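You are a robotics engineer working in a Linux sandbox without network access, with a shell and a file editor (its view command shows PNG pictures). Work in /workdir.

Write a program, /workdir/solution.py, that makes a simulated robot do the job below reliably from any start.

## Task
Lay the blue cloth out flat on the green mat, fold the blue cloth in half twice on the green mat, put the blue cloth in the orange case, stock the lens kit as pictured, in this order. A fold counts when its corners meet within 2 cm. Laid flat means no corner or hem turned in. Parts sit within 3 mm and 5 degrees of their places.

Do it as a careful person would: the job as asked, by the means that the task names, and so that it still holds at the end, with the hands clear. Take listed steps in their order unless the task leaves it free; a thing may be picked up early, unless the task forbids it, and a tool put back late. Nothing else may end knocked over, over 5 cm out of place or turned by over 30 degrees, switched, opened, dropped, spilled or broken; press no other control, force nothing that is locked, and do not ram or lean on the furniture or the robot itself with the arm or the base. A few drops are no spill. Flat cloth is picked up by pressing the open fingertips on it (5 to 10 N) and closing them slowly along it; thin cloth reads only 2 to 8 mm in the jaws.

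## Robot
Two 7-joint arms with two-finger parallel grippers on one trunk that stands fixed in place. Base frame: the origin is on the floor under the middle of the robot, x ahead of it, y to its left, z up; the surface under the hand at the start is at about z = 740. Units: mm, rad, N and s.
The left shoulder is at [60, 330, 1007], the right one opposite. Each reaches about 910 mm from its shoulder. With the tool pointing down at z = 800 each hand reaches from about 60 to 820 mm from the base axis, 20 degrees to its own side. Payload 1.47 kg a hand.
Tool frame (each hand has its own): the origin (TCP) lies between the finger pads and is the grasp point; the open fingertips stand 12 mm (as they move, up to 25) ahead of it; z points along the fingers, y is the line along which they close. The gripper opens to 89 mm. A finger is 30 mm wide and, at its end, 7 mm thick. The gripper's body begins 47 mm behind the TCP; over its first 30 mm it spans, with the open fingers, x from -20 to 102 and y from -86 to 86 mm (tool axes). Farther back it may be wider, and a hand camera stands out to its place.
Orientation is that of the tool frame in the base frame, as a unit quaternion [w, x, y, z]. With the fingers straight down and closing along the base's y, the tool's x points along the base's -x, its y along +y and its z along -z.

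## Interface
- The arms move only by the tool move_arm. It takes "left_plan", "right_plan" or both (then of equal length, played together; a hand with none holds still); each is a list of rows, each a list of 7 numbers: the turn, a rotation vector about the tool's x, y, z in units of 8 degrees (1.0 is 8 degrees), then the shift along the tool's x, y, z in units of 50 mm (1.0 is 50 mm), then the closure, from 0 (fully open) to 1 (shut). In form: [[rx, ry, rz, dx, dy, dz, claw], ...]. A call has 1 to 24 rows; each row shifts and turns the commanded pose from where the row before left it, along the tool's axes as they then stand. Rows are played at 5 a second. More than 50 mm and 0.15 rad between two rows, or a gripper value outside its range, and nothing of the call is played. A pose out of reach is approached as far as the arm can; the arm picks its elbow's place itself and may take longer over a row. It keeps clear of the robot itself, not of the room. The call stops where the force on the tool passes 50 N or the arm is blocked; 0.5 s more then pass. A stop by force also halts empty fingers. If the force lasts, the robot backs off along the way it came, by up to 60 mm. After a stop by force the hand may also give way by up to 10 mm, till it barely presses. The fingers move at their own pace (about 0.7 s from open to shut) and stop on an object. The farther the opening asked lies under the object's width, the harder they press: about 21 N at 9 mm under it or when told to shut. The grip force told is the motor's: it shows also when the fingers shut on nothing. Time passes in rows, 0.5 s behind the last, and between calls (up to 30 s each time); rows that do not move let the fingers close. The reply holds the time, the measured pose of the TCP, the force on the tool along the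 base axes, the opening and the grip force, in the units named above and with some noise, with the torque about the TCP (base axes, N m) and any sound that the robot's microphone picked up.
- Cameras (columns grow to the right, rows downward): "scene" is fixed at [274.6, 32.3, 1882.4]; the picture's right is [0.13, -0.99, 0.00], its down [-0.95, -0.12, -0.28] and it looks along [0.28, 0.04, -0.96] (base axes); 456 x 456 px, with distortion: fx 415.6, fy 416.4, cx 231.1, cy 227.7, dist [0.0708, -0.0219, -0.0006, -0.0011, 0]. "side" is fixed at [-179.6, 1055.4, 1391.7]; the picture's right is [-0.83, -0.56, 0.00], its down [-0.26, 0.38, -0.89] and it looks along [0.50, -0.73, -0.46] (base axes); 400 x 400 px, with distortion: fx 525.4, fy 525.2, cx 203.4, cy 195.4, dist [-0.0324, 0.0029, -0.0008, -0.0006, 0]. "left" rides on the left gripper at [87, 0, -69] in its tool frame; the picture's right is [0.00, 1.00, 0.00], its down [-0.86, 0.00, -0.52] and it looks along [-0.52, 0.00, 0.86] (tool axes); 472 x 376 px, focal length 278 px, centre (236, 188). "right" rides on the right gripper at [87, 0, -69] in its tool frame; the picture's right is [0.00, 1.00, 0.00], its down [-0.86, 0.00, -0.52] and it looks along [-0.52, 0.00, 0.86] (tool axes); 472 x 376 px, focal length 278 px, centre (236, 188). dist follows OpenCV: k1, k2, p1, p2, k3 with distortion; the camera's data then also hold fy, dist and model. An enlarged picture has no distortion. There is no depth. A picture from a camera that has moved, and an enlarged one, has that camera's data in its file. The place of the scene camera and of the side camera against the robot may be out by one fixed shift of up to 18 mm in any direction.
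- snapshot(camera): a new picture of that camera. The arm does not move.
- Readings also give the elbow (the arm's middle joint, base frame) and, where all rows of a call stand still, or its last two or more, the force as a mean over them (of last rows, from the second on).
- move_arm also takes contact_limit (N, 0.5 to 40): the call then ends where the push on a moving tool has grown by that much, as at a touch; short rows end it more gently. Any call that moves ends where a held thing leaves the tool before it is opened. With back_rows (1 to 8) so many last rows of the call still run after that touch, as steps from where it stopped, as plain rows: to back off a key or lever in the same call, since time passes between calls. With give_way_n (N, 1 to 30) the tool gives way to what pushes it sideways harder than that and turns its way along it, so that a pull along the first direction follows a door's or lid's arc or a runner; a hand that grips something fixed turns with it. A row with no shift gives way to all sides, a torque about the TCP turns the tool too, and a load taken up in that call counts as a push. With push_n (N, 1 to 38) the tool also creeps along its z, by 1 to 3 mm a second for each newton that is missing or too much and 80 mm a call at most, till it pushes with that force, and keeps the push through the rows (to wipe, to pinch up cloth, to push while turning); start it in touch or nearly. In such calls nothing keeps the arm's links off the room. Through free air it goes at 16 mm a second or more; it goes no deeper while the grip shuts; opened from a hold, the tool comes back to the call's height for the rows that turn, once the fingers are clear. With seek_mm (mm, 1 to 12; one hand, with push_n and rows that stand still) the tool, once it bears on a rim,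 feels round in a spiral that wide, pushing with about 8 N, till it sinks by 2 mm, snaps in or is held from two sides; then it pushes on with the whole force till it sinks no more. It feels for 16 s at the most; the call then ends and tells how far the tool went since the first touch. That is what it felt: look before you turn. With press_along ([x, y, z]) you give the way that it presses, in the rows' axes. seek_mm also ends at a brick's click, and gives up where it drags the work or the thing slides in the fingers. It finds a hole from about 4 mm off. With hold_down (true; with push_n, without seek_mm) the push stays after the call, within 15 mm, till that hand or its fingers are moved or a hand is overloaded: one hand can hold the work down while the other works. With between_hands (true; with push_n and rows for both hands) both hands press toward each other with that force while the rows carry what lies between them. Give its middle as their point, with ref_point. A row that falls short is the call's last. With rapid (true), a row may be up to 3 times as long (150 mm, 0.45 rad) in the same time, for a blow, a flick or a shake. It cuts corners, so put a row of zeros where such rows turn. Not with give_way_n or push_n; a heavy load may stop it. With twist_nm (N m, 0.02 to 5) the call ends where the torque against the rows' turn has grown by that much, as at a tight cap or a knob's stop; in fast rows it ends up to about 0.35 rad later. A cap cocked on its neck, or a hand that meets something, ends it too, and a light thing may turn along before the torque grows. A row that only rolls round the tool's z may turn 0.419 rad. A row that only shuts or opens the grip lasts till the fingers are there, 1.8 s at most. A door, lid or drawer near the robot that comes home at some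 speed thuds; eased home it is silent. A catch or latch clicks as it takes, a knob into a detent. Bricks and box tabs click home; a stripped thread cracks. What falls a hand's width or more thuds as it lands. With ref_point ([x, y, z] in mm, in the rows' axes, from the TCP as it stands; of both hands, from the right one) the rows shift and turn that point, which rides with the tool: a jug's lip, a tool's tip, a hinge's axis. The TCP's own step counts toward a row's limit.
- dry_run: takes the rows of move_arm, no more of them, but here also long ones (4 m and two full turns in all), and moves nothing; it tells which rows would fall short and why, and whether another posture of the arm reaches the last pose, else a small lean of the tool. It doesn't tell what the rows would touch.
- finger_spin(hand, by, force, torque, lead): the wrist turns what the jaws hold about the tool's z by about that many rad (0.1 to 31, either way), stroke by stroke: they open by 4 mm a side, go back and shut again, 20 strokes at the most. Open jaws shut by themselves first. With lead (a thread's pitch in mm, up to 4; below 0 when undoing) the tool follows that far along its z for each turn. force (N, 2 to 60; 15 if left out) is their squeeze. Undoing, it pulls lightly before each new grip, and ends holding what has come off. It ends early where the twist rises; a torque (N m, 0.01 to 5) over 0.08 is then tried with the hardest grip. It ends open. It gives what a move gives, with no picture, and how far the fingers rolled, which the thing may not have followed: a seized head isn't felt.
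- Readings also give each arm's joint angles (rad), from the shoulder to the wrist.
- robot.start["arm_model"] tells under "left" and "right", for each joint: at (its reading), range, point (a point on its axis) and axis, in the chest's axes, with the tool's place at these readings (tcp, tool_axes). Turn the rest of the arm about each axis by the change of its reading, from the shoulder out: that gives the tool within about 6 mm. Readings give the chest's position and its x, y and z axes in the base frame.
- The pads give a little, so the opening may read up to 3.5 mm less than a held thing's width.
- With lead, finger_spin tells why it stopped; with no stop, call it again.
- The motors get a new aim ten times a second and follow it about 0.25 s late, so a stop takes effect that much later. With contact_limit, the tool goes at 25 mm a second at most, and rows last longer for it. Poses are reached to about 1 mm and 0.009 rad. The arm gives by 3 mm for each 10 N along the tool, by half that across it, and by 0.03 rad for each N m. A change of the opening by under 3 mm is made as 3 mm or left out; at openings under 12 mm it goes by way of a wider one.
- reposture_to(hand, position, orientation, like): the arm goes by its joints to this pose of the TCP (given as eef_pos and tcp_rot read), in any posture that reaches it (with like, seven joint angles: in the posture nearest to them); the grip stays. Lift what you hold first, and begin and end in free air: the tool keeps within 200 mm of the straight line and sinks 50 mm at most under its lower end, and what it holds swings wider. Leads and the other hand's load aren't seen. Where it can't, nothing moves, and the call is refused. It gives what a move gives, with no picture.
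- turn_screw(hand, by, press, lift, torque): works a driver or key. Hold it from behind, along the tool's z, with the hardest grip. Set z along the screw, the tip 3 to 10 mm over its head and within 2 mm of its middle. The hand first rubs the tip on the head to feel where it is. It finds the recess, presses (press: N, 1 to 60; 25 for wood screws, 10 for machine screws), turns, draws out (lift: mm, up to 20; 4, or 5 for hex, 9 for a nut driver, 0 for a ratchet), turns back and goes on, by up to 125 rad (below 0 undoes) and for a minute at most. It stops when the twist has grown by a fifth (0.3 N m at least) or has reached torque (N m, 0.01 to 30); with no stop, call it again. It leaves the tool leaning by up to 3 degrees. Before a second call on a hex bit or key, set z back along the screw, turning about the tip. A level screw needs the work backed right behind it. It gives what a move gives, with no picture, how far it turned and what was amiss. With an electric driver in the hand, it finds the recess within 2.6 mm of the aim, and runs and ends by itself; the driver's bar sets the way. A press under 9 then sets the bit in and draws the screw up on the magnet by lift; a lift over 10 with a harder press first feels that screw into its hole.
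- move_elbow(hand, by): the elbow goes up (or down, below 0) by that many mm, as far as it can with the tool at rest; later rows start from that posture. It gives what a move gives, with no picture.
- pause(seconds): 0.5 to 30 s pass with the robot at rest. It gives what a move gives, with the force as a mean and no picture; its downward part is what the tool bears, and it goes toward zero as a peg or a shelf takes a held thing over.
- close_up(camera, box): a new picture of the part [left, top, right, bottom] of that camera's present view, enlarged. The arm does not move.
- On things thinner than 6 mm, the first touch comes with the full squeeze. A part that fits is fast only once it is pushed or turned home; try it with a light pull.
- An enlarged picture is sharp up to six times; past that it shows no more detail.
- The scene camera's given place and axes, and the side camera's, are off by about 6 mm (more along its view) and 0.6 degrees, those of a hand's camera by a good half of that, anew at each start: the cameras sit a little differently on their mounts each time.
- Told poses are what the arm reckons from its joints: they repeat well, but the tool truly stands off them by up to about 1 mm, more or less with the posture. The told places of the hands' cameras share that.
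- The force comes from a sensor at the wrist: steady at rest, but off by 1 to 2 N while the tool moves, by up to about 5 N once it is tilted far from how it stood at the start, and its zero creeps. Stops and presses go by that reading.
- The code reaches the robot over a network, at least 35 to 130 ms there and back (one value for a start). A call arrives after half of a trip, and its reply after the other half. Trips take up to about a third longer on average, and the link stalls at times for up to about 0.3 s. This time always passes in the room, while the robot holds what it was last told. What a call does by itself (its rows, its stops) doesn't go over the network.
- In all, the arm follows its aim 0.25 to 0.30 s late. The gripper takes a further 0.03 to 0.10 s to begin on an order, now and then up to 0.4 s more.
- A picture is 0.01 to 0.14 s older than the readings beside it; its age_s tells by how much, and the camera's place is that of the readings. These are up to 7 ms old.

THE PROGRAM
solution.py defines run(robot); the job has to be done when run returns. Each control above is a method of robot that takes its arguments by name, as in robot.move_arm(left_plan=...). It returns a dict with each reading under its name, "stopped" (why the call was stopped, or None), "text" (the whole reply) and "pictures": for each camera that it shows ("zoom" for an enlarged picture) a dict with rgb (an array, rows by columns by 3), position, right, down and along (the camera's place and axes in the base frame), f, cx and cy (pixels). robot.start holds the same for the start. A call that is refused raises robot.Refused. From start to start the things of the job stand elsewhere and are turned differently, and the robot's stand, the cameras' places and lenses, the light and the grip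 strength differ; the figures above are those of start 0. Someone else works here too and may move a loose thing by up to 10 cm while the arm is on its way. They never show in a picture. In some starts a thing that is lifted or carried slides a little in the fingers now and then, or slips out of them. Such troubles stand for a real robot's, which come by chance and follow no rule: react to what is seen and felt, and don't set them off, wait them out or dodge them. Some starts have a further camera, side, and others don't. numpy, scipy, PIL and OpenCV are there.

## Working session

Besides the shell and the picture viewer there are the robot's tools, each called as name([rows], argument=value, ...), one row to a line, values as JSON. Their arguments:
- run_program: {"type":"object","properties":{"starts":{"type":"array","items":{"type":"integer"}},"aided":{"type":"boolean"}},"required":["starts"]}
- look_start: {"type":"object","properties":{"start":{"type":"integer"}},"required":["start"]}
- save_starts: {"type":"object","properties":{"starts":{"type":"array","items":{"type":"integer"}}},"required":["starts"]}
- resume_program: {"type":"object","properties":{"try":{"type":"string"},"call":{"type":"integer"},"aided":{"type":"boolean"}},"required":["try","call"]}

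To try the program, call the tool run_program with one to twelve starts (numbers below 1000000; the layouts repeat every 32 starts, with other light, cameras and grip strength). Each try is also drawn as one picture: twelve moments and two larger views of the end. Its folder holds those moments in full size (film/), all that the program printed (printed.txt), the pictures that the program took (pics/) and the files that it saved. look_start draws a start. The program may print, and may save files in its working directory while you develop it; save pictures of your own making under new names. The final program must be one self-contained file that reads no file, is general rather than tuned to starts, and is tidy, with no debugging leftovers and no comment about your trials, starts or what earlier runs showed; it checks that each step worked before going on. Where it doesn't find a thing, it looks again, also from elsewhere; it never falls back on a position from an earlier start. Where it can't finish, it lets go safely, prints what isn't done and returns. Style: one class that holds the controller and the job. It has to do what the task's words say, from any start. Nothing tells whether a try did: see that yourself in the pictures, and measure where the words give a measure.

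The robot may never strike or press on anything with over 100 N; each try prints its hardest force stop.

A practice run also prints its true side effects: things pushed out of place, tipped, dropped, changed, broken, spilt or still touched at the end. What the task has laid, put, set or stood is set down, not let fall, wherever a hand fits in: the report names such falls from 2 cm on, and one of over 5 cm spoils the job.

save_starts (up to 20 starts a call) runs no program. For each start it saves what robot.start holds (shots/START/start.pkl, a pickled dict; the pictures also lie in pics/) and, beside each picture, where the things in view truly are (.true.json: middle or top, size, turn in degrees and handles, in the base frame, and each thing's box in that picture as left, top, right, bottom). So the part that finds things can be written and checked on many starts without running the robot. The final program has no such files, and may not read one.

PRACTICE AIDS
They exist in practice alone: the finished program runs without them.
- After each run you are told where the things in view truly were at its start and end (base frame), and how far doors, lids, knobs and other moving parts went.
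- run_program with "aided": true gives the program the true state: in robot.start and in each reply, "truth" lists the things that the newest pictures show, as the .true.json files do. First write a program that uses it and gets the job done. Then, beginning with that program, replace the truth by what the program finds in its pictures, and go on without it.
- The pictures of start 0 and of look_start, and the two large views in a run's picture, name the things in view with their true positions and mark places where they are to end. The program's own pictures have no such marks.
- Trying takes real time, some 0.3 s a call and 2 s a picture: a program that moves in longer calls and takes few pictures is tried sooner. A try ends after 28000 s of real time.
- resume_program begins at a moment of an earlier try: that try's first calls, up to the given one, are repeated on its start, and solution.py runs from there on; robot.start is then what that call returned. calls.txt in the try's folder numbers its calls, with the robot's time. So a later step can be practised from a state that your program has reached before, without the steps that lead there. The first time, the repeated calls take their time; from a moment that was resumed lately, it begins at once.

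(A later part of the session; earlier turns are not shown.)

```bash
cd /workdir && ls && wc -l src/*.py && cat exp.py && cat tools/mk.sh && cat tools/dev.py
```

```text
exp.py
pics
runs
shots
solution.py
src
src_077
start0
tools
view
  317 src/a_head.py
   70 src/b_cloth.py
  126 src/c_kit.py
  147 src/e_job.py
  157 src/f_look.py
  169 src/g_parts.py
  235 src/h_cloth.py
  179 src/i_fold.py
 1400 total
def run(robot):
    j=dev(robot); j.goes=8; j.stock=lambda:None
    def f():
        j.run(); j.story.append('t%d'%j.state['time'])
    guarded(j,f)
#!/bin/bash
cd /workdir; cat src/[a-y]_*.py tools/dev.py tools/lib.py ${1:-exp.py} > solution.py; python3 -c "import ast;ast.parse(open('solution.py').read())"


# ---- development harness
import time as _time
np.set_printoptions(precision=1,suppress=True,linewidth=220)
def _rect(c,size,yaw): return Frame(np.array(c[:2],float),yaw).corners(size[0]/2,size[1]/2)
class Dev(Job):
    def __init__(s,robot):
        super().__init__(robot); s.f=open('log.txt','w'); s.T={}; s.n=0; s.shots=0; s.t0=_time.time(); s.upd(robot.start)
        if 'left_eef_pos' not in s.state: s.act('pause',seconds=.5)
        for h in HANDS:
            if s.width(h)<12: s.opening[h]=0
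            elif s.width(h)<85: s.opening[h]=s.width(h)
    def upd(s,r):
        for x in r.get('truth',[]) or []: s.T[x['name']]=x
    def log(s,*a): print(*a,file=s.f,flush=True)
    def act(s,control,**k):
        r=super().act(control,**k); s.n+=1; s.upd(r)
        import sys; fr=sys._getframe(1); names=[]
        while fr and len(names)<9:
            if fr.f_code.co_name not in('<lambda>','play','travel','act','run','<module>','<listcomp>','<dictcomp>') and 'self' in fr.f_locals and isinstance(fr.f_locals['self'],Job): names.append(fr.f_code.co_name)
            fr=fr.f_back
        if control=='pause': pass
        elif 'left_eef_pos' in r:
            hs=[h for h in HANDS if h+'_plan' in k or k.get('hand')==h]
            s.log(s.n,'t%.0f'%r['time'],'<'.join(names[:3]),*['%s%s F%s w%.1f q%s'%(h[0].upper(),np.round(np.r_[tip_of(s.pose(h))-[0,0,740],s.pose(h)[3:]]).astype(int).tolist(),np.round(r[h+'_contact_force']).astype(int).tolist(),r[h+'_width'],np.round(r[h+'_joint angles'],1)[[0,1,2,4,6]].tolist()) for h in hs],(r['stopped'] or '')[:100],*__import__('re').findall(r'[^\n.]*short[^\n]{0,140}',r['text'])[:1])
        else:
            c=[x for x in r.get('truth',[]) or [] if x['name']=='blue cloth']
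            s.log(s.n,control,*([np.array(c[0]['own_corners']).astype(int).tolist(),c[0]['lies_open'],c[0]['top_z']] if c else []))
        return r
    def sink(s,part,yaw,tilt):
        t=s.T[part.name]; g=s.pose('right')[:3]+13*s.axes('right')[:,2]; c=s.T['lens kit case']; F=Frame(g[:2],yaw)
        s.log('## inhand',part.name,F.local(t['centre']),'z %.1f'%(t['foot_top_z'][0]+part.grip_height-g[2]),'tilt',t['tilt'],'hole err',F.local(s.hole(part))-F.local(Frame(np.array(c['centre'][:2]),c['yaw']).at(HOLE_ROW,part.hole)))
        n=s.n
        try: super().sink(part,yaw,tilt)
        finally: s.taps.append((s.n-n)//2); s.log('## taps',(s.n-n)//2)
    taps=[]
    story=[]
    def tell(s,t): s.log('## TELL',t); s.story.append('!')
    def note(s,*a):
        if isinstance(a[0],str): s.story.append('%s%d'%(a[0][0],a[1]))
        s.log('## note',*[round(x,1) if isinstance(x,float) else x for x in a])
    def look_at_cloth(s):
        cl=super().look_at_cloth(); t=s.T.get('blue cloth')
        if t:
            g=tgaps(s); b=cl.box(); s.last=(t['lies_open'],g)
            s.log('## LOOK open %.2f gaps'%t['lies_open'],g,'sides',sides(cl),'gap %.0f'%gaps(border(b,30),cl.outline).max(),'area %.2f'%(cl.area/9e4),[k for k in range(3) if cl.is_folded(k)],'top',t['top_z']-740)
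            s.story.append('%d'%(t['lies_open']*100) if g[1]>45 else '[%d]'%g[1] if g[-1]>70 else '[[%d]]'%g[-1])
            if g[1]<45:
                F=cl.frame(s.SLANT); C=np.array(t['own_corners']); s.log('## corners',np.round(np.c_[F.local(C),C[:,2]-740]).astype(int).tolist(),F,'case',s.compartment().local(F.centre))
            if g[1]<45: s.keep('fold',cl=cl.outline,truth=t,view=s.zoomed(cl))
        return cl
    def rel(s,F):
        r=rel(s,F); s.story.append(r)
        if getattr(s,'pics',0): side(s)
        return r
    def zoomed(s,cl): return None
    kept=[]
    def keep(s,name,**k):
        import pickle; s.kept.append((name,s.n,k)); pickle.dump(s.kept,open('kept.pkl','wb'))
    def save(s,name,im): s.shots+=1; cv2.imwrite('v%02d_%d_%s.jpg'%(s.shots,s.n,name),im)
    def show(s,cl,name):
        im=cl.plan.rgb[:,:,::-1].copy(); im=np.clip(im*(150/max(np.percentile(im,90),1)),0,255).astype(np.uint8)
        P=lambda p:tuple(int(round(v)) for v in cl.plan.pixels(p))
        if 'blue cloth' in s.T:
            for t in s.T['blue cloth']['own_corners']: cv2.circle(im,P(t),6,(255,255,255),1)
        if s.work: cv2.polylines(im,[np.array([P(p) for p in s.work.corners(150,150)])],True,(90,90,90),1)
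        H,W=im.shape[:2]; im=np.ascontiguousarray(im.transpose(1,0,2)[::-1,::-1])
        if 'blue cloth' in s.T: cv2.putText(im,'%.2f'%s.T['blue cloth']['lies_open'],(5,W-10),cv2.FONT_HERSHEY_SIMPLEX,1,(255,255,255),2)
        s.save(name,im)
    def true_layout(s):
        T=s.T; m=T['green mat']; M=_rect(m['top'],m['size'],m['yaw']); c=T['lens kit case']; s.case=Frame(np.array(c['centre'][:2]),c['yaw'])
        s.front,s.right_edge,s.left_edge=M[:,0].min(),M[:,1].min(),M[:,1].max()
        l=T.get('leaflet',{'centre':[m['top'][0]+205,m['top'][1]-200],'size':[420,193],'yaw':-90})
        s.obstacles=np.vstack([border(_rect(l['centre'],l['size'],l['yaw']),30),border(s.case.corners(*CASE_HALF),20)])
        s.parts={p:np.array(T[p.name]['centre'][:2]) for p in PARTS if p.name in T}
        s.work=s.choose_work_place(); s.brink=s.choose_brink(); s.log('work',s.work,s.brink)
_dev=[]
_init=Cloth.__init__
def _traced(self,*a,**k):
    _init(self,*a,**k)
    if _dev:
        import sys; _dev[0].show(self,sys._getframe(2).f_code.co_name[:12])
Cloth.__init__=_traced
def dev(robot):
    j=Dev(robot); _dev.append(j); return j
def resumed(robot):
    j=dev(robot); j.cameras={h:(np.zeros(6),np.array([92.,120,95])) for h in HANDS}; j.act('snapshot',camera='scene'); j.true_layout(); return j

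def _story(name,letter):
    old=getattr(Job,name)
    def new(s,*a,**k):
        if hasattr(s,'story'): s.story.append(letter); s.log('## '+name)
        return old(s,*a,**k)
    setattr(Job,name,new)
for _n,_l in dict(draw_out='D',lay_away='A',lay_toward='T',drag='g',fold_once='F',fold_again='G',put_in_case='C',take_easy_posture='e',stand='m',seat='s').items(): _story(_n,_l)
def guarded(j,f):
    try: f()
    except Exception as e:
        import traceback; j.log(traceback.format_exc()); j.story.append(repr(e))
    print(' '.join(j.story),'%.0fs'%(_time.time()-j.t0))
def verdict(j):
    j.park(*HANDS); j.act('snapshot',camera='scene'); c=j.T['lens kit case']; C=Frame(np.array(c['centre'][:2]),c['yaw'])
    R=[(np.round(C.local(j.T[p.name]['centre'])-[HOLE_ROW,p.hole]).astype(int).tolist(),int(j.T[p.name]['foot_top_z'][0]-740),j.T[p.name]['tilt']) for p in PARTS if p.name in j.T]; j.log('## parts',R)
    j.story.append('ok%d/%d gap%d t%d'%(sum(np.hypot(*a)<3.1 and z<7 and t<5 for a,z,t in R),len(R),tgaps(j)[-1],j.state['time']))
```

```bash
cd /workdir && cat src/a_head.py src/e_job.py
```

```text
"""Lay the cloth flat, fold it twice, put it in the case and stock the lens kit.

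Lengths are in mm and angles in degrees, in the robot's base frame. A hand's pose is the array
[x, y, z, yaw, tilt, roll]: yaw is the bearing of the tool's x axis (the camera's side), tilt leans
the fingers toward that side, and roll leans them to the left of it.
"""
from dataclasses import dataclass

import cv2
import numpy as np
from scipy.interpolate import CubicHermiteSpline
from scipy.ndimage import gaussian_filter1d, map_coordinates
from scipy.optimize import least_squares
from scipy.spatial import KDTree
from scipy.spatial.transform import Rotation

HANDS = ("left", "right")
SIDE = {"left": 1, "right": -1}
SHOULDER = {"left": np.array([60.0, 330.0, 1007.0]), "right": np.array([60.0, -330.0, 1007.0])}
CAMERA_IN_TOOL = np.array([87.0, 0.0, -69.0])
CAMERA_AXES = Rotation.from_euler("ZX", [90, -31.2], degrees=True).as_matrix()
FULL_OPENING = 89.0
TABLE = 740.0
CLOTH_SIDE = 300.0
TRAIL = 114.0
NEAR, FAR = -1, 1


class Trouble(Exception):
    """A step did not work out."""


# ---------------------------------------------------------------------------------- geometry

def unit(v):
    return np.asarray(v, float) / np.linalg.norm(v)


def heading(angle):
    return np.array([np.cos(np.radians(angle)), np.sin(np.radians(angle))])


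def bearing(v):
    return float(np.degrees(np.arctan2(v[1], v[0])))


def nearest(angle, target, period=360.0):
    """The angle that is equivalent to `angle` and nearest to `target`."""
    return target + (angle - target + period / 2) % period - period / 2


def perp(v):
    return np.array([-v[1], v[0]])


def dist(a, b):
    return float(np.linalg.norm(np.asarray(a)[:2] - np.asarray(b)[:2]))


def gaps(points, others):
    """The distance from each point to the nearest of the others."""
    return KDTree(others).query(points)[0]


def grid(middle, spans, steps):
    axes = [m + np.arange(-span, span + step / 2, step) for m, span, step in zip(middle, spans, steps)]
    return np.stack(np.meshgrid(*axes), -1).reshape(-1, len(axes))


def border(polygon, count):
    """That many points along each side of a polygon."""
    return np.concatenate([np.linspace(a, b, count, endpoint=False) for a, b in zip(polygon, np.roll(polygon, -1, 0))])


@dataclass
class Frame:
    """A place on the table with a direction."""
    centre: np.ndarray
    angle: float

    @property
    def ahead(self):
        return heading(self.angle)

    @property
    def left(self):
        return heading(self.angle + 90)

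    def at(self, ahead, left):
        return self.centre + np.multiply.outer(ahead, self.ahead) + np.multiply.outer(left, self.left)

    def local(self, points):
        return (np.asarray(points, float)[..., :2] - self.centre) @ np.column_stack([self.ahead, self.left])

    def corners(self, ahead, left):
        return np.array([self.at(i * ahead, j * left) for i, j in ((-1, -1), (1, -1), (1, 1), (-1, 1))])

    def outside(self, points, ahead, left):
        """How far points lie outside a rectangle round this place; below zero they lie inside."""
        beyond = np.abs(self.local(points)) - [ahead, left]
        return np.linalg.norm(np.maximum(beyond, 0), axis=-1) + np.minimum(beyond.max(-1), 0)


def trailing(start, goal):
    """The places through which a hitch takes what trails behind it from one place to another without a skid."""
    tails = [place.at(-TRAIL, 0) for place in (start, goal)]
    track = CubicHermiteSpline([0, 1], tails, [0.8 * dist(*tails) * place.ahead for place in (start, goal)])
    places = [start]
    for share in np.linspace(0, 1, 400):
        angle = nearest(bearing(track(share, 1)), places[-1].angle)
        place = Frame(track(share) + TRAIL * heading(angle), angle)
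        if dist(place.centre, places[-1].centre) > 11 or share == 1:
            places.append(place)
    return places


def azimuth(hand, point):
    return bearing(np.asarray(point)[:2] - SHOULDER[hand][:2])


def tool_axes(yaw, tilt, roll=0.0):
    return Rotation.from_euler("ZXY", [yaw, roll, -tilt], degrees=True).as_matrix() * [1, -1, -1]


def tool_angles(axes):
    yaw, roll, pitch = Rotation.from_matrix(axes * [1, -1, -1]).as_euler("ZXY", degrees=True)
    return yaw, -pitch, roll


def tip_in_tool(tilt):
    """Where the shut fingertips pinch: a leaning finger stands on its heel."""
    return np.array([-12.0 * np.clip(tilt / 8.0, -1, 1), 0.0, 25.0])


def tip_pose(point, height, yaw, tilt=0.0, roll=0.0):
    """The pose that puts the shut fingertips `height` above a point of the table."""
    tip = np.array([point[0], point[1], TABLE + height])
    return np.array([*(tip - tool_axes(yaw, tilt, roll) @ tip_in_tool(tilt)), yaw, tilt, roll])


def grip_pose(point, height, yaw, tilt):
    """The pose that puts the middle of the pads `height` above a point of the table."""
    return np.array([*([point[0], point[1], TABLE + height] - 13.0 * tool_axes(yaw, tilt)[:, 2]), yaw, tilt, 0.0])


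def rolled_pose(point, height, facing, lean, turn):
    """The pose for shut fingertips that lean toward `facing` and are rolled about themselves by `turn`."""
    axes = tool_axes(facing, lean) @ Rotation.from_euler("z", -turn, degrees=True).as_matrix()
    return np.array([*([point[0], point[1], TABLE + height] - 25.0 * axes[:, 2]), *tool_angles(axes)])


def lifted(pose, height):
    return pose + [0, 0, height, 0, 0, 0]


def tip_of(pose):
    return pose[:3] + tool_axes(*pose[3:]) @ tip_in_tool(pose[4])


def camera_pose(point, height, yaw, tilt):
    """The pose that puts the hand's camera `height` above a point of the table."""
    eye = np.array([point[0], point[1], TABLE + height])
    return np.array([*(eye - tool_axes(yaw, tilt) @ CAMERA_IN_TOOL), yaw, tilt, 0.0])


def reach_margin(hand, pose):
    """How much farther the arm could stretch at this pose."""
    z = tool_axes(*pose[3:])[:, 2]
    flange = pose[:3] - 247.0 * z - SHOULDER[hand]
    along = flange @ z
    return 649.0 - np.hypot(np.linalg.norm(flange - along * z) - 76.0, along)


def within_reach(hand, pose):
    """A pose with the same fingertips, leant away from the shoulder if the reach asks for it."""
    tip, outward = tip_of(pose), heading(azimuth(hand, pose) - pose[3])
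    for _ in range(14):
        if reach_margin(hand, pose) > 10:
            break
        pose = tip_pose(tip, tip[2] - TABLE, pose[3], *(pose[4:] + 2 * outward))
    return pose


# ---------------------------------------------------------------------------------- pictures

class View:
    """A picture with its camera.

    `mount` is the camera's true shift and turn from its told place, in its own axes, and `green`
    is the colour in which it sees the mat.
    """

    def __init__(self, picture, mount=np.zeros(6), green=np.full(3, 128.0)):
        self.rgb, self.green = picture["rgb"], green
        axes = Rotation.from_matrix(np.column_stack([picture["right"], picture["down"], picture["along"]]))
        self.eye = picture["position"] + axes.apply(mount[:3])
        self.axes = (axes * Rotation.from_rotvec(mount[3:], degrees=True)).as_matrix()
        self.focal = float(picture["f"])
        self.centre = np.array([picture["cx"], picture["cy"]], float) - 0.5

    def project(self, points):
        local = (np.asarray(points, float) - self.eye) @ self.axes
        return local[..., :2] / np.maximum(local[..., 2:], 1.0) * self.focal + self.centre

    def on_level(self, pixels, z):
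        """Where the rays through these pixels meet the level z."""
        flat = (np.asarray(pixels, float) - self.centre) / self.focal
        rays = np.concatenate([flat, np.ones_like(flat[..., :1])], -1) @ self.axes.T
        return self.eye[:2] + rays[..., :2] * (z - self.eye[2]) / np.minimum(rays[..., 2:], -1e-3)

    def shows(self, pixels):
        return ((pixels >= 1) & (pixels <= np.array(self.rgb.shape[1::-1]) - 2)).all(-1)

    def plan(self, middle, half, z=TABLE + 1, step=1.0):
        """The picture redrawn as a map of the level z."""
        origin = np.round(np.asarray(middle)[:2] - half)
        xs, ys = (o + np.arange(0, 2 * h, step) for o, h in zip(origin, np.broadcast_to(half, 2)))
        x, y = np.meshgrid(xs, ys)
        pixels = self.project(np.stack([x, y, np.full_like(x, z)], -1)).astype(np.float32)
        rgb = cv2.remap(self.rgb, pixels[..., 0], pixels[..., 1], cv2.INTER_LINEAR)
        return Plan(rgb, self.shows(pixels), origin, step, self.green)

    def likeliest(self, outlines):
        """The index of the outline whose strokes have most contrast across them."""
        middles, normals = crossings(self.project(outlines))
        light = np.log(cv2.GaussianBlur(self.rgb.astype(np.float32), (0, 0), 0.8) + 8)
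        contrast = np.abs(sample(light, middles + 3 * normals) - sample(light, middles - 3 * normals)).mean(-1)
        return np.argmax(np.minimum(contrast, 0.7).mean(1))

    def fit(self, outline, guess, spread, reaches):
        """Adjust the parameters of an outline till its strokes lie on edges of the picture.

        Returns the parameters and the share of the strokes in view that found an edge.
        """
        image, found = cv2.GaussianBlur(self.rgb.astype(np.float32), (0, 0), 0.8), np.array(guess, float)
        for reach in reaches:
            middles, normals = crossings(self.project(outline(found)))
            offsets = np.arange(-reach, reach + 0.1, 0.125)
            probes = middles[:, None] + offsets[:, None] * normals[:, None]
            change = np.linalg.norm(sample(image, probes + normals[:, None]) - sample(image, probes - normals[:, None]), axis=2)
            best = np.argmax(gaussian_filter1d(change, 3, axis=1) * (1 - 0.3 * (offsets / reach) ** 2), 1)
            edges, seen = middles + offsets[best, None] * normals, self.shows(middles)
            weights = seen * np.clip(change.max(1) / 12 - 0.3, 0, 1)

            def misses(parameters):
                return ((self.project(outline(parameters)).mean(1) - edges) * normals).sum(1)

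            found = least_squares(lambda parameters: np.r_[weights * misses(parameters) / (reach / 5), (parameters - guess) / spread],
                                  found, loss="cauchy", x_scale=spread).x
        return found, ((np.abs(misses(found)) < reach / 2) & (weights > 0.2)).sum() / max(seen.sum(), 1)


def sample(image, pixels):
    """The picture's values at pixels of any shape."""
    layers = np.moveaxis(np.atleast_3d(image), -1, 0)
    return np.stack([map_coordinates(layer, [pixels[..., 1], pixels[..., 0]], order=1, mode="nearest") for layer in layers], -1)


def strokes(points):
    return np.stack([points[:-1], points[1:]], 1)


def crossings(ends):
    """The middles of strokes in a picture, and the directions across them."""
    normals = (ends[..., 1, :] - ends[..., 0, :]) @ [[0, 1], [-1, 0]]
    return ends.mean(-2), normals / np.linalg.norm(normals, axis=-1, keepdims=True)


def circle(centre, z, radius, count=48):
    rim = np.asarray(centre)[:2] + radius * heading(np.linspace(0, 360, count + 1)).T
    return np.column_stack([rim, np.full(count + 1, z)])


@dataclass
class Plan:
    """A map of a level: columns run along x and rows along y."""
    rgb: np.ndarray
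    seen: np.ndarray
    origin: np.ndarray
    step: float
    green: np.ndarray

    def match(self, *colours):
        """How well each pixel has one of these colours, from 0 to 1."""
        r, g, b = np.moveaxis(np.log((cv2.GaussianBlur(self.rgb.astype(np.float32), (0, 0), 0.7) + 4) / (self.green + 4)), -1, 0)
        tones = np.stack([r - g, b - g, (r + g + b) / 3], -1)
        miss = np.min([np.linalg.norm((tones - tone) / leeway, axis=-1) for tone, leeway in colours], 0)
        return (np.clip(3.2 - 2 * miss, 0, 1) * self.seen).astype(np.float32)

    def mean_round(self, layer, outer, inner=-1.0):
        """The mean of a layer over a disc or a ring round each pixel."""
        span = np.arange(-int(outer / self.step), int(outer / self.step) + 1) * self.step
        radius = np.hypot(*np.meshgrid(span, span))
        kernel = ((radius <= outer) & (radius > inner)).astype(np.float32)
        return cv2.filter2D(layer, -1, kernel / kernel.sum())

    def patches(self, mask, least):
        """The connected patches of a mask that cover at least that area, largest first."""
        count, labels, stats, _ = cv2.connectedComponentsWithStats(mask.astype(np.uint8))
        return [labels == label for label in 1 + np.argsort(-stats[1:, 4]) if stats[label, 4] * self.step ** 2 >= least]

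    def points(self, mask):
        return self.world(np.argwhere(mask)[:, ::-1])

    def inside(self, polygon):
        corners = np.round(self.pixels(polygon)).astype(np.int32)
        return cv2.fillPoly(np.zeros(self.seen.shape, np.uint8), [corners], 1) > 0

    def world(self, pixels):
        return self.origin + self.step * np.asarray(pixels, float)

    def pixels(self, points):
        return (np.asarray(points, float)[..., :2] - self.origin) / self.step

    def sample(self, layer, points):
        at = np.round(self.pixels(points)).astype(int)
        return layer[np.clip(at[..., 1], 0, layer.shape[0] - 1), np.clip(at[..., 0], 0, layer.shape[1] - 1)]


# ---------------------------------------------------------------------------------- the job

class Job:
    """Controls the two arms and does the job with them."""

    PARKED = {"left": np.array([400.0, 480.0, 1060.0, 20.0, 0.0, 0.0]), "right": np.array([380.0, -330.0, 1060.0, 20.0, 0.0, 0.0])}
    EASY_POSTURE = [0.0, -0.3, 0.0, 2.0, 0.0, 1.4, 0.0]
    PINCH_SPAN = 50.0
    HEM = 9.0
    TOE_LEAN = 33.0
    TOE_SPAN = 80.0
    SLANT = -16.0
    OVERHANG = 24.0
    BITE = 45.0

    def __init__(self, robot):
        self.robot = robot
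        self.state = robot.start
        self.opening = {hand: FULL_OPENING for hand in HANDS}
        self.cameras, self.parts = {}, {}
        self.front = self.right_edge = self.left_edge = self.obstacles = None
        self.case = self.work = self.brink = self.cloth_place = self.spine_side = None
        self.shaking, self.goes = True, 45
        self.free_side = NEAR
        self.high, self.ending = 80, ((75, 80), (100, 50), (116, 14))
        self.chance = np.random.default_rng(0)

    # ------------------------------------------------------------------------------ moving

    def act(self, control, **arguments):
        reply = getattr(self.robot, control)(**arguments)
        if "left_eef_pos" in reply:
            self.state = reply
        return reply

    def tell(self, text):
        print(text)

    def note(self, *things):
        pass

    def axes(self, hand):
        return Rotation.from_quat(np.roll(self.state[hand + "_tcp_rot"], -1)).as_matrix()

    def pose(self, hand):
        position, (yaw, tilt, roll) = self.state[hand + "_eef_pos"], tool_angles(self.axes(hand))
        return np.array([*position, nearest(yaw, azimuth(hand, position)), tilt, roll])

    def width(self, hand):
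        return self.state[hand + "_width"]

    def row(self, hand, turn=(0, 0, 0), shift=(0, 0, 0)):
        closure = np.clip(1 - self.opening[hand] / FULL_OPENING, 0, 1)
        return [*map(float, np.divide(turn, np.radians(8))), *map(float, np.divide(shift, 50)), float(closure)]

    def play(self, rows, **options):
        """Play the hands' rows together; tell why they were stopped, if they were."""
        for first in range(0, len(next(iter(rows.values()))), 24):
            plans = {hand + "_plan": rows[hand][first:first + 24] for hand in rows}
            stopped = self.act("move_arm", **plans, **options)["stopped"]
            if stopped:
                return stopped
        return None

    def travel(self, ways, step, **options):
        """Take the hands along straight lines through their lists of poses."""
        here = {hand: self.pose(hand) for hand in ways}
        last = {hand: (here[hand][:3], self.axes(hand)) for hand in ways}
        rows = {hand: [] for hand in ways}
        for goals in zip(*ways.values()):
            legs = {hand: goal - here[hand] for hand, goal in zip(ways, goals)}
            count = int(max(max(np.linalg.norm(leg[:3]) / step, np.linalg.norm(leg[3:]) / 7.5) for leg in legs.values())) + 1
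            for hand, leg in legs.items():
                for pose in here[hand] + np.outer(np.arange(1, count + 1) / count, leg):
                    (position, axes), new_axes = last[hand], tool_axes(*pose[3:])
                    turn = Rotation.from_matrix(axes.T @ new_axes).as_rotvec()
                    rows[hand].append(self.row(hand, turn, axes.T @ (pose[:3] - position)))
                    last[hand] = pose[:3], new_axes
                here[hand] = here[hand] + leg
        return self.play(rows, **options)

    def move(self, step=45.0, within=15.0, **ways):
        """Move through free air, and make sure that the hands arrive."""
        ways = {hand: np.atleast_2d(way) for hand, way in ways.items()}
        stopped = self.travel(ways, step)
        if stopped:
            raise Trouble(stopped)
        for hand, way in ways.items():
            if np.linalg.norm(self.pose(hand)[:3] - way[-1, :3]) > within:
                raise Trouble(f"the {hand} hand did not get to {way[-1, :3].round()}")

    def feel(self, hand, pose, force, step=10.0):
        """Move toward a pose until something pushes back; tell whether something did."""
        return self.travel({hand: [pose]}, step, contact_limit=force) is not None

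    def raised(self, hand, height):
        """The hand's pose with its fingertips at least that high above the table."""
        return self.above(hand, self.pose(hand), height)

    @staticmethod
    def above(hand, pose, height):
        """A pose raised to at least that height, and leant outward if the reach asks for it."""
        return within_reach(hand, lifted(pose, max(TABLE + height - tip_of(pose)[2], 0)))

    def way_to(self, hand, pose, height=130.0):
        """Up, across and down to a pose."""
        return [self.raised(hand, height), self.above(hand, pose, height), pose]

    def set_jaws(self, **openings):
        self.opening.update(openings)
        self.play({hand: [self.row(hand)] for hand in openings})

    def wound_up(self, hand):
        """Whether the arm has worked its way into a posture in which a shoulder joint nears its end."""
        return np.abs(self.state[hand + "_joint angles"])[[0, 2]].max() > 1.8

    def park(self, *hands):
        for hand in hands:
            try:
                if dist(self.pose(hand), self.PARKED[hand]) > 20:
                    self.move(**{hand: self.way_to(hand, self.PARKED[hand])})
            except Trouble:
                self.take_easy_posture(hand)
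            if self.wound_up(hand):
                self.take_easy_posture(hand)

    def take_easy_posture(self, hand):
        """Park an arm in a posture that leaves every joint room to move."""
        pose = self.PARKED[hand]
        orientation = np.roll(Rotation.from_matrix(tool_axes(*pose[3:])).as_quat(), 1)
        self.act("reposture_to", hand=hand, position=pose[:3].tolist(), orientation=orientation.tolist(),
                 like=self.EASY_POSTURE)

    @staticmethod
    def lean_for(hand, yaw, *points, height=0.0):
        """The least tilt with which the hand reaches all these points, and the reach left over."""
        margins = {tilt: min(reach_margin(hand, tip_pose(point, height, yaw, tilt)) for point in points)
                   for tilt in (0, 10, 15, 20, 25, 30, 35, 40, -10, -15, -20)}
        tilt = next((tilt for tilt in margins if margins[tilt] >= 25), max(margins, key=margins.get))
        return tilt, margins[tilt]

    def reaching(self, hand, point, height, yaw):
        """The pose for the fingertips above a point, leaning as much as the reach asks for."""
        return tip_pose(point, height, yaw, self.lean_for(hand, yaw, point, height=height)[0])
```

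```bash
cd /workdir && cat src/b_cloth.py src/h_cloth.py
```

```text
# ---------------------------------------------------------------------------------- the cloth

class Cloth:
    """The blue cloth as it shows on a map of the table."""

    def __init__(self, plan):
        self.plan = plan
        r, g, b = np.moveaxis(cv2.GaussianBlur(plan.rgb.astype(np.float32), (0, 0), 0.8 / plan.step) + 2, -1, 0)
        blueness = (b - g) / (b + g)
        blue = (blueness > 0.07) & ((b - r) / (b + r) > 0.15) & plan.seen
        count, labels, stats, _ = cv2.connectedComponentsWithStats(blue.astype(np.uint8))
        if count < 2 or stats[1:, 4].max() * plan.step ** 2 < 1500:
            raise Trouble("the cloth is not in view")
        body = (labels == 1 + np.argmax(stats[1:, 4])).astype(np.uint8)
        contour = max(cv2.findContours(body, cv2.RETR_EXTERNAL, cv2.CHAIN_APPROX_NONE)[0], key=len)
        self.mask = cv2.drawContours(np.zeros_like(body), [contour], -1, 1, -1)
        self.area = float(self.mask.sum()) * plan.step ** 2
        self.centre = plan.world(np.argwhere(self.mask).mean(0)[::-1])
        self.cut_off = bool((cv2.dilate(self.mask, np.ones((5, 5), np.uint8), borderValue=0).astype(bool)
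                             & ~np.pad(plan.seen[1:-1, 1:-1], 1)).any())
        self.outline = self._resample(plan.world(contour[:, 0]))

    @staticmethod
    def _resample(points):
        """The outline anticlockwise, one point to the millimetre."""
        points = gaussian_filter1d(points, 1.0, axis=0, mode="wrap")
        if cv2.contourArea(points.astype(np.float32), True) < 0:
            points = points[::-1]
        closed = np.vstack([points, points[:1]])
        run = np.r_[0, np.cumsum(np.linalg.norm(np.diff(closed, axis=0), axis=1))]
        return np.column_stack([np.interp(np.arange(run[-1]), run, closed[:, i]) for i in (0, 1)])

    def inner_points(self, depth):
        """The points of the cloth that lie that far inside its outline, or as far as any do."""
        depths = cv2.distanceTransform(self.mask, cv2.DIST_L2, 5) * self.plan.step
        return self.plan.points(depths >= min(depth, 0.9 * depths.max()))[::7]

    def box(self):
        """The corners, anticlockwise, of the smallest rectangle round the cloth."""
        corners = cv2.boxPoints(cv2.minAreaRect(self.outline.astype(np.float32))).astype(float)
        return corners if cv2.contourArea(corners.astype(np.float32), True) > 0 else corners[::-1]

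    def frame(self, angle):
        """The middle of the cloth's box, facing along the side that is nearest to that angle."""
        box = self.box()
        return Frame(box.mean(0), nearest(bearing(box[1] - box[0]), angle, 90))

    def farthest(self, direction):
        return self.outline[np.argmax(self.outline @ direction)]

    def edge(self, frame, axis, sign, across):
        """Where the outline crosses an axis of a frame on one side, that far off the axis."""
        local = frame.local(self.outline)
        reach = sign * local[np.abs(local[:, 1 - axis] - across) < 14, axis]
        if len(reach) < 10:
            raise Trouble("the cloth does not lie where it did")
        return sign * float(np.median(reach[reach > reach.max() - 10]))

    def is_spread(self):
        return self.area > 0.73 * CLOTH_SIDE ** 2

    def is_folded(self, folds):
        """Whether the cloth fills the rectangle, and no more, that it has when flat or folded that often."""
        box = self.box()
        sides = np.sort([dist(box[0], box[1]), dist(box[1], box[2])])
        least, most = (((290, 290), (320, 320)), ((138, 285), (165, 315)), ((135, 135), (175, 175)))[folds]
        return (not self.cut_off and (least < sides).all() and (sides < most).all()
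                and gaps(border(box, 30), self.outline).max() < (13, 20, 40)[folds])

    # ------------------------------------------------------------------------------ holding cloth

    def look_at_cloth(self):
        """The whole cloth as seen from above. It is sought first where it was left."""
        places = [self.cloth_place, self.work.centre, self.case.centre, self.work.at(0, 250), self.case.centre - [200, 0]]
        for _ in range(7):
            place = places.pop(0)
            hand, other = HANDS if place[1] > max(self.case.centre[1] + 110, -150) else HANDS[::-1]
            self.park(other)
            try:
                cloth = self.see_cloth(self.look_down(hand, place, 580, self.work.angle), place, 330)
            except Trouble:
                places.append(place)
                continue
            self.cloth_place = cloth.box().mean(0)
            if not cloth.cut_off or dist(place, self.cloth_place) < 20:
                return cloth
            places.insert(0, self.cloth_place)
        raise Trouble("the cloth is not to be seen")

    def cloth_below(self, hand):
        """The cloth as a hovering hand sees it round its fingertips."""
        return self.see_cloth(self.picture(hand), tip_of(self.pose(hand)), 220)

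    def holds_cloth(self, hand):
        return 0.7 < self.width(hand) < 30 and self.opening[hand] == 0

    def check_hold(self, *hands):
        for hand in hands:
            if not self.holds_cloth(hand):
                raise Trouble(f"the {hand} hand does not hold the cloth")

    def touch_down(self, clear, poses):
        """Bring the fingertips down at these poses till they touch, from that height on gently."""
        self.move(**{hand: self.way_to(hand, lifted(pose, clear)) for hand, pose in poses.items()})
        for hand, pose in poses.items():
            if not self.feel(hand, lifted(pose, -14), 2.5):
                raise Trouble("the fingers did not meet the table")

    def pinch(self, span=PINCH_SPAN, clear=20.0, drift=(0, 0), **poses):
        """Press the open fingertips on the cloth at these poses and gather it between them, drifting meanwhile."""
        self.opening.update({hand: span for hand in poses})
        self.touch_down(clear, poses)
        rows = {hand: [self.row(hand)] * 2 for hand in poses}
        for opening in np.linspace(span, 0, 10)[1:]:
            for hand in poses:
                self.opening[hand] = opening
                rows[hand].append(self.row(hand, shift=[*drift, 0] @ self.axes(hand) / 9))
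        self.play({hand: rows[hand] + [self.row(hand)] * 2 for hand in poses}, push_n=7)
        for _ in range(2):
            if max(map(self.width, poses)) > 14:
                self.play({hand: [self.row(hand)] * 3 for hand in poses}, push_n=7)
        self.move(step=15, **{hand: self.raised(hand, 25) for hand in poses})
        self.check_hold(*poses)

    def can_pinch(self, point):
        """Whether the fingers have level ground round a point: on the mat, or on the floor of the case."""
        return point[0] > self.front + 28 and (self.case.outside(point, *CASE_HALF) > 38 or self.compartment().outside(point, 58, 58) < 0)

    def edge_pose(self, hand, point, along, inward):
        """The pose for a pinch that makes a tuck along the hem, just beyond a point of it."""
        point = point + 18 * along + (self.HEM + self.PINCH_SPAN / 2) * inward
        yaw = nearest(bearing(along), self.work.angle + 90, 180)
        tilt, margin = self.lean_for(hand, yaw, point)
        if margin < 8 or not self.can_pinch(point):
            raise Trouble(f"the hem is out of the {hand} hand's reach")
        return tip_pose(point, 0, yaw, tilt)

    def carry(self, frame, sides, stations, step):
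        """Take the hands abreast through stations (ahead, height, roll) of a place."""
        def poses(hand, tilt):
            return [tip_pose(frame.at(ahead, sides[hand]), height, frame.angle + 90, tilt, roll) for ahead, height, roll in stations]

        ways = {}
        for hand in sides:
            least = 20 if hand == "right" and sides["left"] - sides["right"] < 240 else self.pose(hand)[4]
            tilt = max(np.arange(least, max(least + 1, 41), 2), key=lambda tilt: min(20, *(reach_margin(hand, pose) for pose in poses(hand, tilt))))
            ways[hand] = [within_reach(hand, pose) for pose in poses(hand, tilt)]
        self.move(step=step, **ways)
        self.check_hold(*sides)

    def hang(self, stations):
        """Lift the cloth by both hands and draw it taut between them; tell where they then are."""
        right, span = -122, dist(*(tip_of(self.pose(hand)) for hand in HANDS))
        self.carry(self.work, {"right": right, "left": right + max(span - 30, 190)}, stations, 30)
        pose = self.pose("left")
        pose[:2] += (right + 400 - self.work.local(tip_of(pose))[1]) * self.work.left
        self.feel("left", pose, 2.5)
        self.check_hold(*HANDS)
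        return {"right": right, "left": self.work.local(tip_of(self.pose("left")))[1] - 5}

    def shake(self):
        """Flap the hanging cloth, so that what clings to it falls free."""
        swings = [35, 35, -35, -35, 35, 35, -35, -35, 0, 0, 0]
        self.play({hand: [self.row(hand, shift=[*swing * self.work.ahead, 0] @ self.axes(hand)) for swing in swings] for hand in HANDS})
        self.check_hold(*HANDS)

    def lay_away(self):
        """Hang the cloth and lay it down away from the robot, so that its free edge lies near."""
        sides = self.hang([(-90, 300, 0), (-245, 300, 0)])
        self.note("span", sides["left"] - sides["right"], self.width("left"), self.width("right"))
        if self.shaking:
            self.shake()
        self.carry(self.work, sides, [(-245, 280, 0), (-100, 210, 0), (125, 10, 0)], 25)
        self.free_side = NEAR

    def lay_toward(self):
        """Hang the cloth and lay it down toward the robot, so that its free edge lies far."""
        sides = self.hang([(-40, 280, -15), (130, 280, -35)])
        self.carry(self.work, sides, [(130, 255, -35), (40, 215, -35), (-110, 70, -20), (-165, 35, 0)], 20)
        self.opening.update({hand: FULL_OPENING for hand in HANDS})
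        self.move(step=10, **{hand: self.pose(hand) - [*(30 * self.work.ahead), 0, 0, 0, 0] for hand in HANDS})
        self.free_side = FAR

    def drag(self, cloth, side):
        """Slide the spread cloth by the fingertips at two corners; this pulls out ridges behind them."""
        work, yaw = self.work, self.work.angle + 90
        length = np.clip(CLOTH_SIDE / 2 - np.max(work.local(cloth.outline)[:, 0] * side), 65, 140)
        poses, shifts = {}, {}
        for hand, left in SIDE.items():
            outward = side * work.ahead + left * work.left
            point = cloth.farthest(outward) - 27 * outward
            if side == NEAR:
                length = min(length, point[0] - self.front - 12)
            shifts[hand] = side * work.ahead + 0.04 * left * work.left
            poses[hand] = tip_pose(point, 0, yaw, self.lean_for(hand, yaw, point, point + length * shifts[hand])[0])
        if length < 25:
            return
        self.opening.update(left=0, right=0)
        self.touch_down(20, poses)
        steps = int(length / 9) + 1
        self.play({hand: [self.row(hand)] * 2 + [self.row(hand, shift=[*shifts[hand] * length / steps, 0] @ self.axes(hand))] * steps
                   for hand in HANDS}, push_n=3)
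        self.move(**{hand: self.raised(hand, 130) for hand in HANDS})

    def slip_off(self, *hands):
        """Open the leaning fingers a little and draw them back off the cloth."""
        self.set_jaws(**{hand: 24 for hand in hands})
        self.move(step=15, **{hand: self.pose(hand) - [*45 * self.axes(hand)[:, 2], 0, 0, 0] for hand in hands})

    def put_cloth_down(self):
        """Lay whatever the hands hold of the cloth on the mat, let go, and lift the hands clear."""
        work, holding = self.work, [hand for hand in HANDS if self.holds_cloth(hand)]
        if any(tip_of(self.pose(hand))[2] > TABLE + 45 for hand in holding):
            hand, other = HANDS if "left" in holding else HANDS[::-1]
            self.set_jaws(**{other: FULL_OPENING})
            self.park(other)
            stations = [(-130, 400), (-110, 280), (70, 20)]
            self.move(step=30, **{hand: [self.raised(hand, 350)] + [self.reaching(hand, work.at(ahead, 0), height, work.angle + 45)
                                                                    for ahead, height in stations]})
            self.cloth_place, holding = work.centre, [hand]
        if holding:
            self.set_jaws(**{hand: self.PINCH_SPAN + 15 for hand in holding})
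        low = [hand for hand in HANDS if tip_of(self.pose(hand))[2] < TABLE + 120]
        if low:
            self.move(**{hand: self.raised(hand, 130) for hand in low})
        self.opening.update({hand: FULL_OPENING for hand in HANDS})

    # ------------------------------------------------------------------------------ laying flat

    def pinch_near(self, hand, cloth, aim, yaws, clear=30.0):
        """Pinch the top layer of the cloth near a point, with both fingers on the cloth so that no corner gets bent."""
        points = cloth.inner_points(34)
        for point in points[np.argsort(np.linalg.norm(points - aim, axis=1))]:
            for yaw in yaws:
                tilt, margin = self.lean_for(hand, yaw, point) if self.can_pinch(point) else (0, 0)
                if margin > 10:
                    tilt = max(tilt, 15) if hand == "right" else tilt
                    return self.pinch(clear=clear, **{hand: tip_pose(point, 0, yaw, tilt)})
        raise Trouble("the cloth is out of reach")

    def take_anywhere(self, hand, cloth):
        """Lift the cloth by a part that sticks out of it."""
        aim = max(cloth.outline[::25], key=lambda point: dist(point, cloth.centre) + self.chance.uniform(0, 25))
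        outward = azimuth(hand, aim)
        self.pinch_near(hand, cloth, aim, (nearest(bearing(aim - cloth.centre) + 90, outward + 30, 180), outward), 60)
        self.move(step=35, **{hand: self.raised(hand, 110)})

    def draw_out(self, cloth):
        """Hang the cloth from the left hand and lay it out in a line. What hung lowest, a corner, trails last."""
        work = self.work
        self.park("right")
        self.take_anywhere("left", cloth)
        stations = [(-80, -40, 310), (-120, -175, 435), (-115, -165, 400), (60, 235, 25)]
        way = [within_reach("left", tip_pose(work.at(ahead, side), height, work.angle + 60)) for ahead, side, height in stations]
        self.move(step=35, left=way[:2])
        self.check_hold("left")
        self.move(step=25, left=way[2:])
        self.check_hold("left")

    def unfurl(self, cloth):
        """Take what hangs lowest with one hand after the other, till they hold neighbouring corners and the cloth falls open."""
        work, yaws = self.work, (self.work.angle + 90, self.work.angle + 45)
        self.draw_out(cloth)
        held = tip_of(self.pose("left"))[:2]
        cloth = self.see_cloth(self.look_from("right", work.at(-90, -110), 360, work.at(-50, -10)), work.at(-40, 0), 250)
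        tip = max(cloth.outline, key=lambda point: dist(point, held))
        self.note("length", dist(tip, held), self.width("left"))
        if dist(tip, held) < 240:
            return
        self.pinch_near("right", cloth, tip, (work.angle + 66,), 40)
        for hand in HANDS * 2:
            self.lay_away()
            self.set_jaws(**{hand: self.PINCH_SPAN + 15})
            cloth = self.see_cloth(self.look_down(hand, work.at(-20, 40), 520, work.angle), work.centre, 300)
            self.note("area", cloth.area / 900)
            if cloth.is_spread():
                return
            self.pinch_near(hand, cloth, cloth.farthest(0.2 * SIDE[hand] * work.left - work.ahead), yaws)
        self.lay_away()

    def lay_anew(self, cloth):
        """Take the spread cloth by the corners of its free edge, lay it down from the other side and pull it smooth."""
        side, square = self.free_side, cloth.frame(self.work.angle)
        corners = {hand: cloth.farthest(side * square.ahead + left * square.left) for hand, left in SIDE.items()}
        self.pinch(**{hand: self.edge_pose(hand, corners[hand], -left * square.left, -side * square.ahead) for hand, left in SIDE.items()})
        (self.lay_toward if side == NEAR else self.lay_away)()
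        self.put_cloth_down()
        cloth = self.look_at_cloth()
        if cloth.is_spread():
            self.drag(cloth, self.free_side)

    def open_cloth(self, cloth, afresh):
        """One go at opening the cloth further; `afresh` rules out the grips that only improve on how it lies."""
        self.cloth_place = self.work.centre
        if self.case.outside(cloth.centre, *CASE_HALF) < 20:
            self.park("left")
            self.take_anywhere("right", cloth)
        elif afresh or not cloth.is_spread():
            self.unfurl(cloth)
        elif cloth.outline[:, 0].min() < self.front + 5:
            self.drag(cloth, FAR)
        else:
            self.lay_anew(cloth)
```

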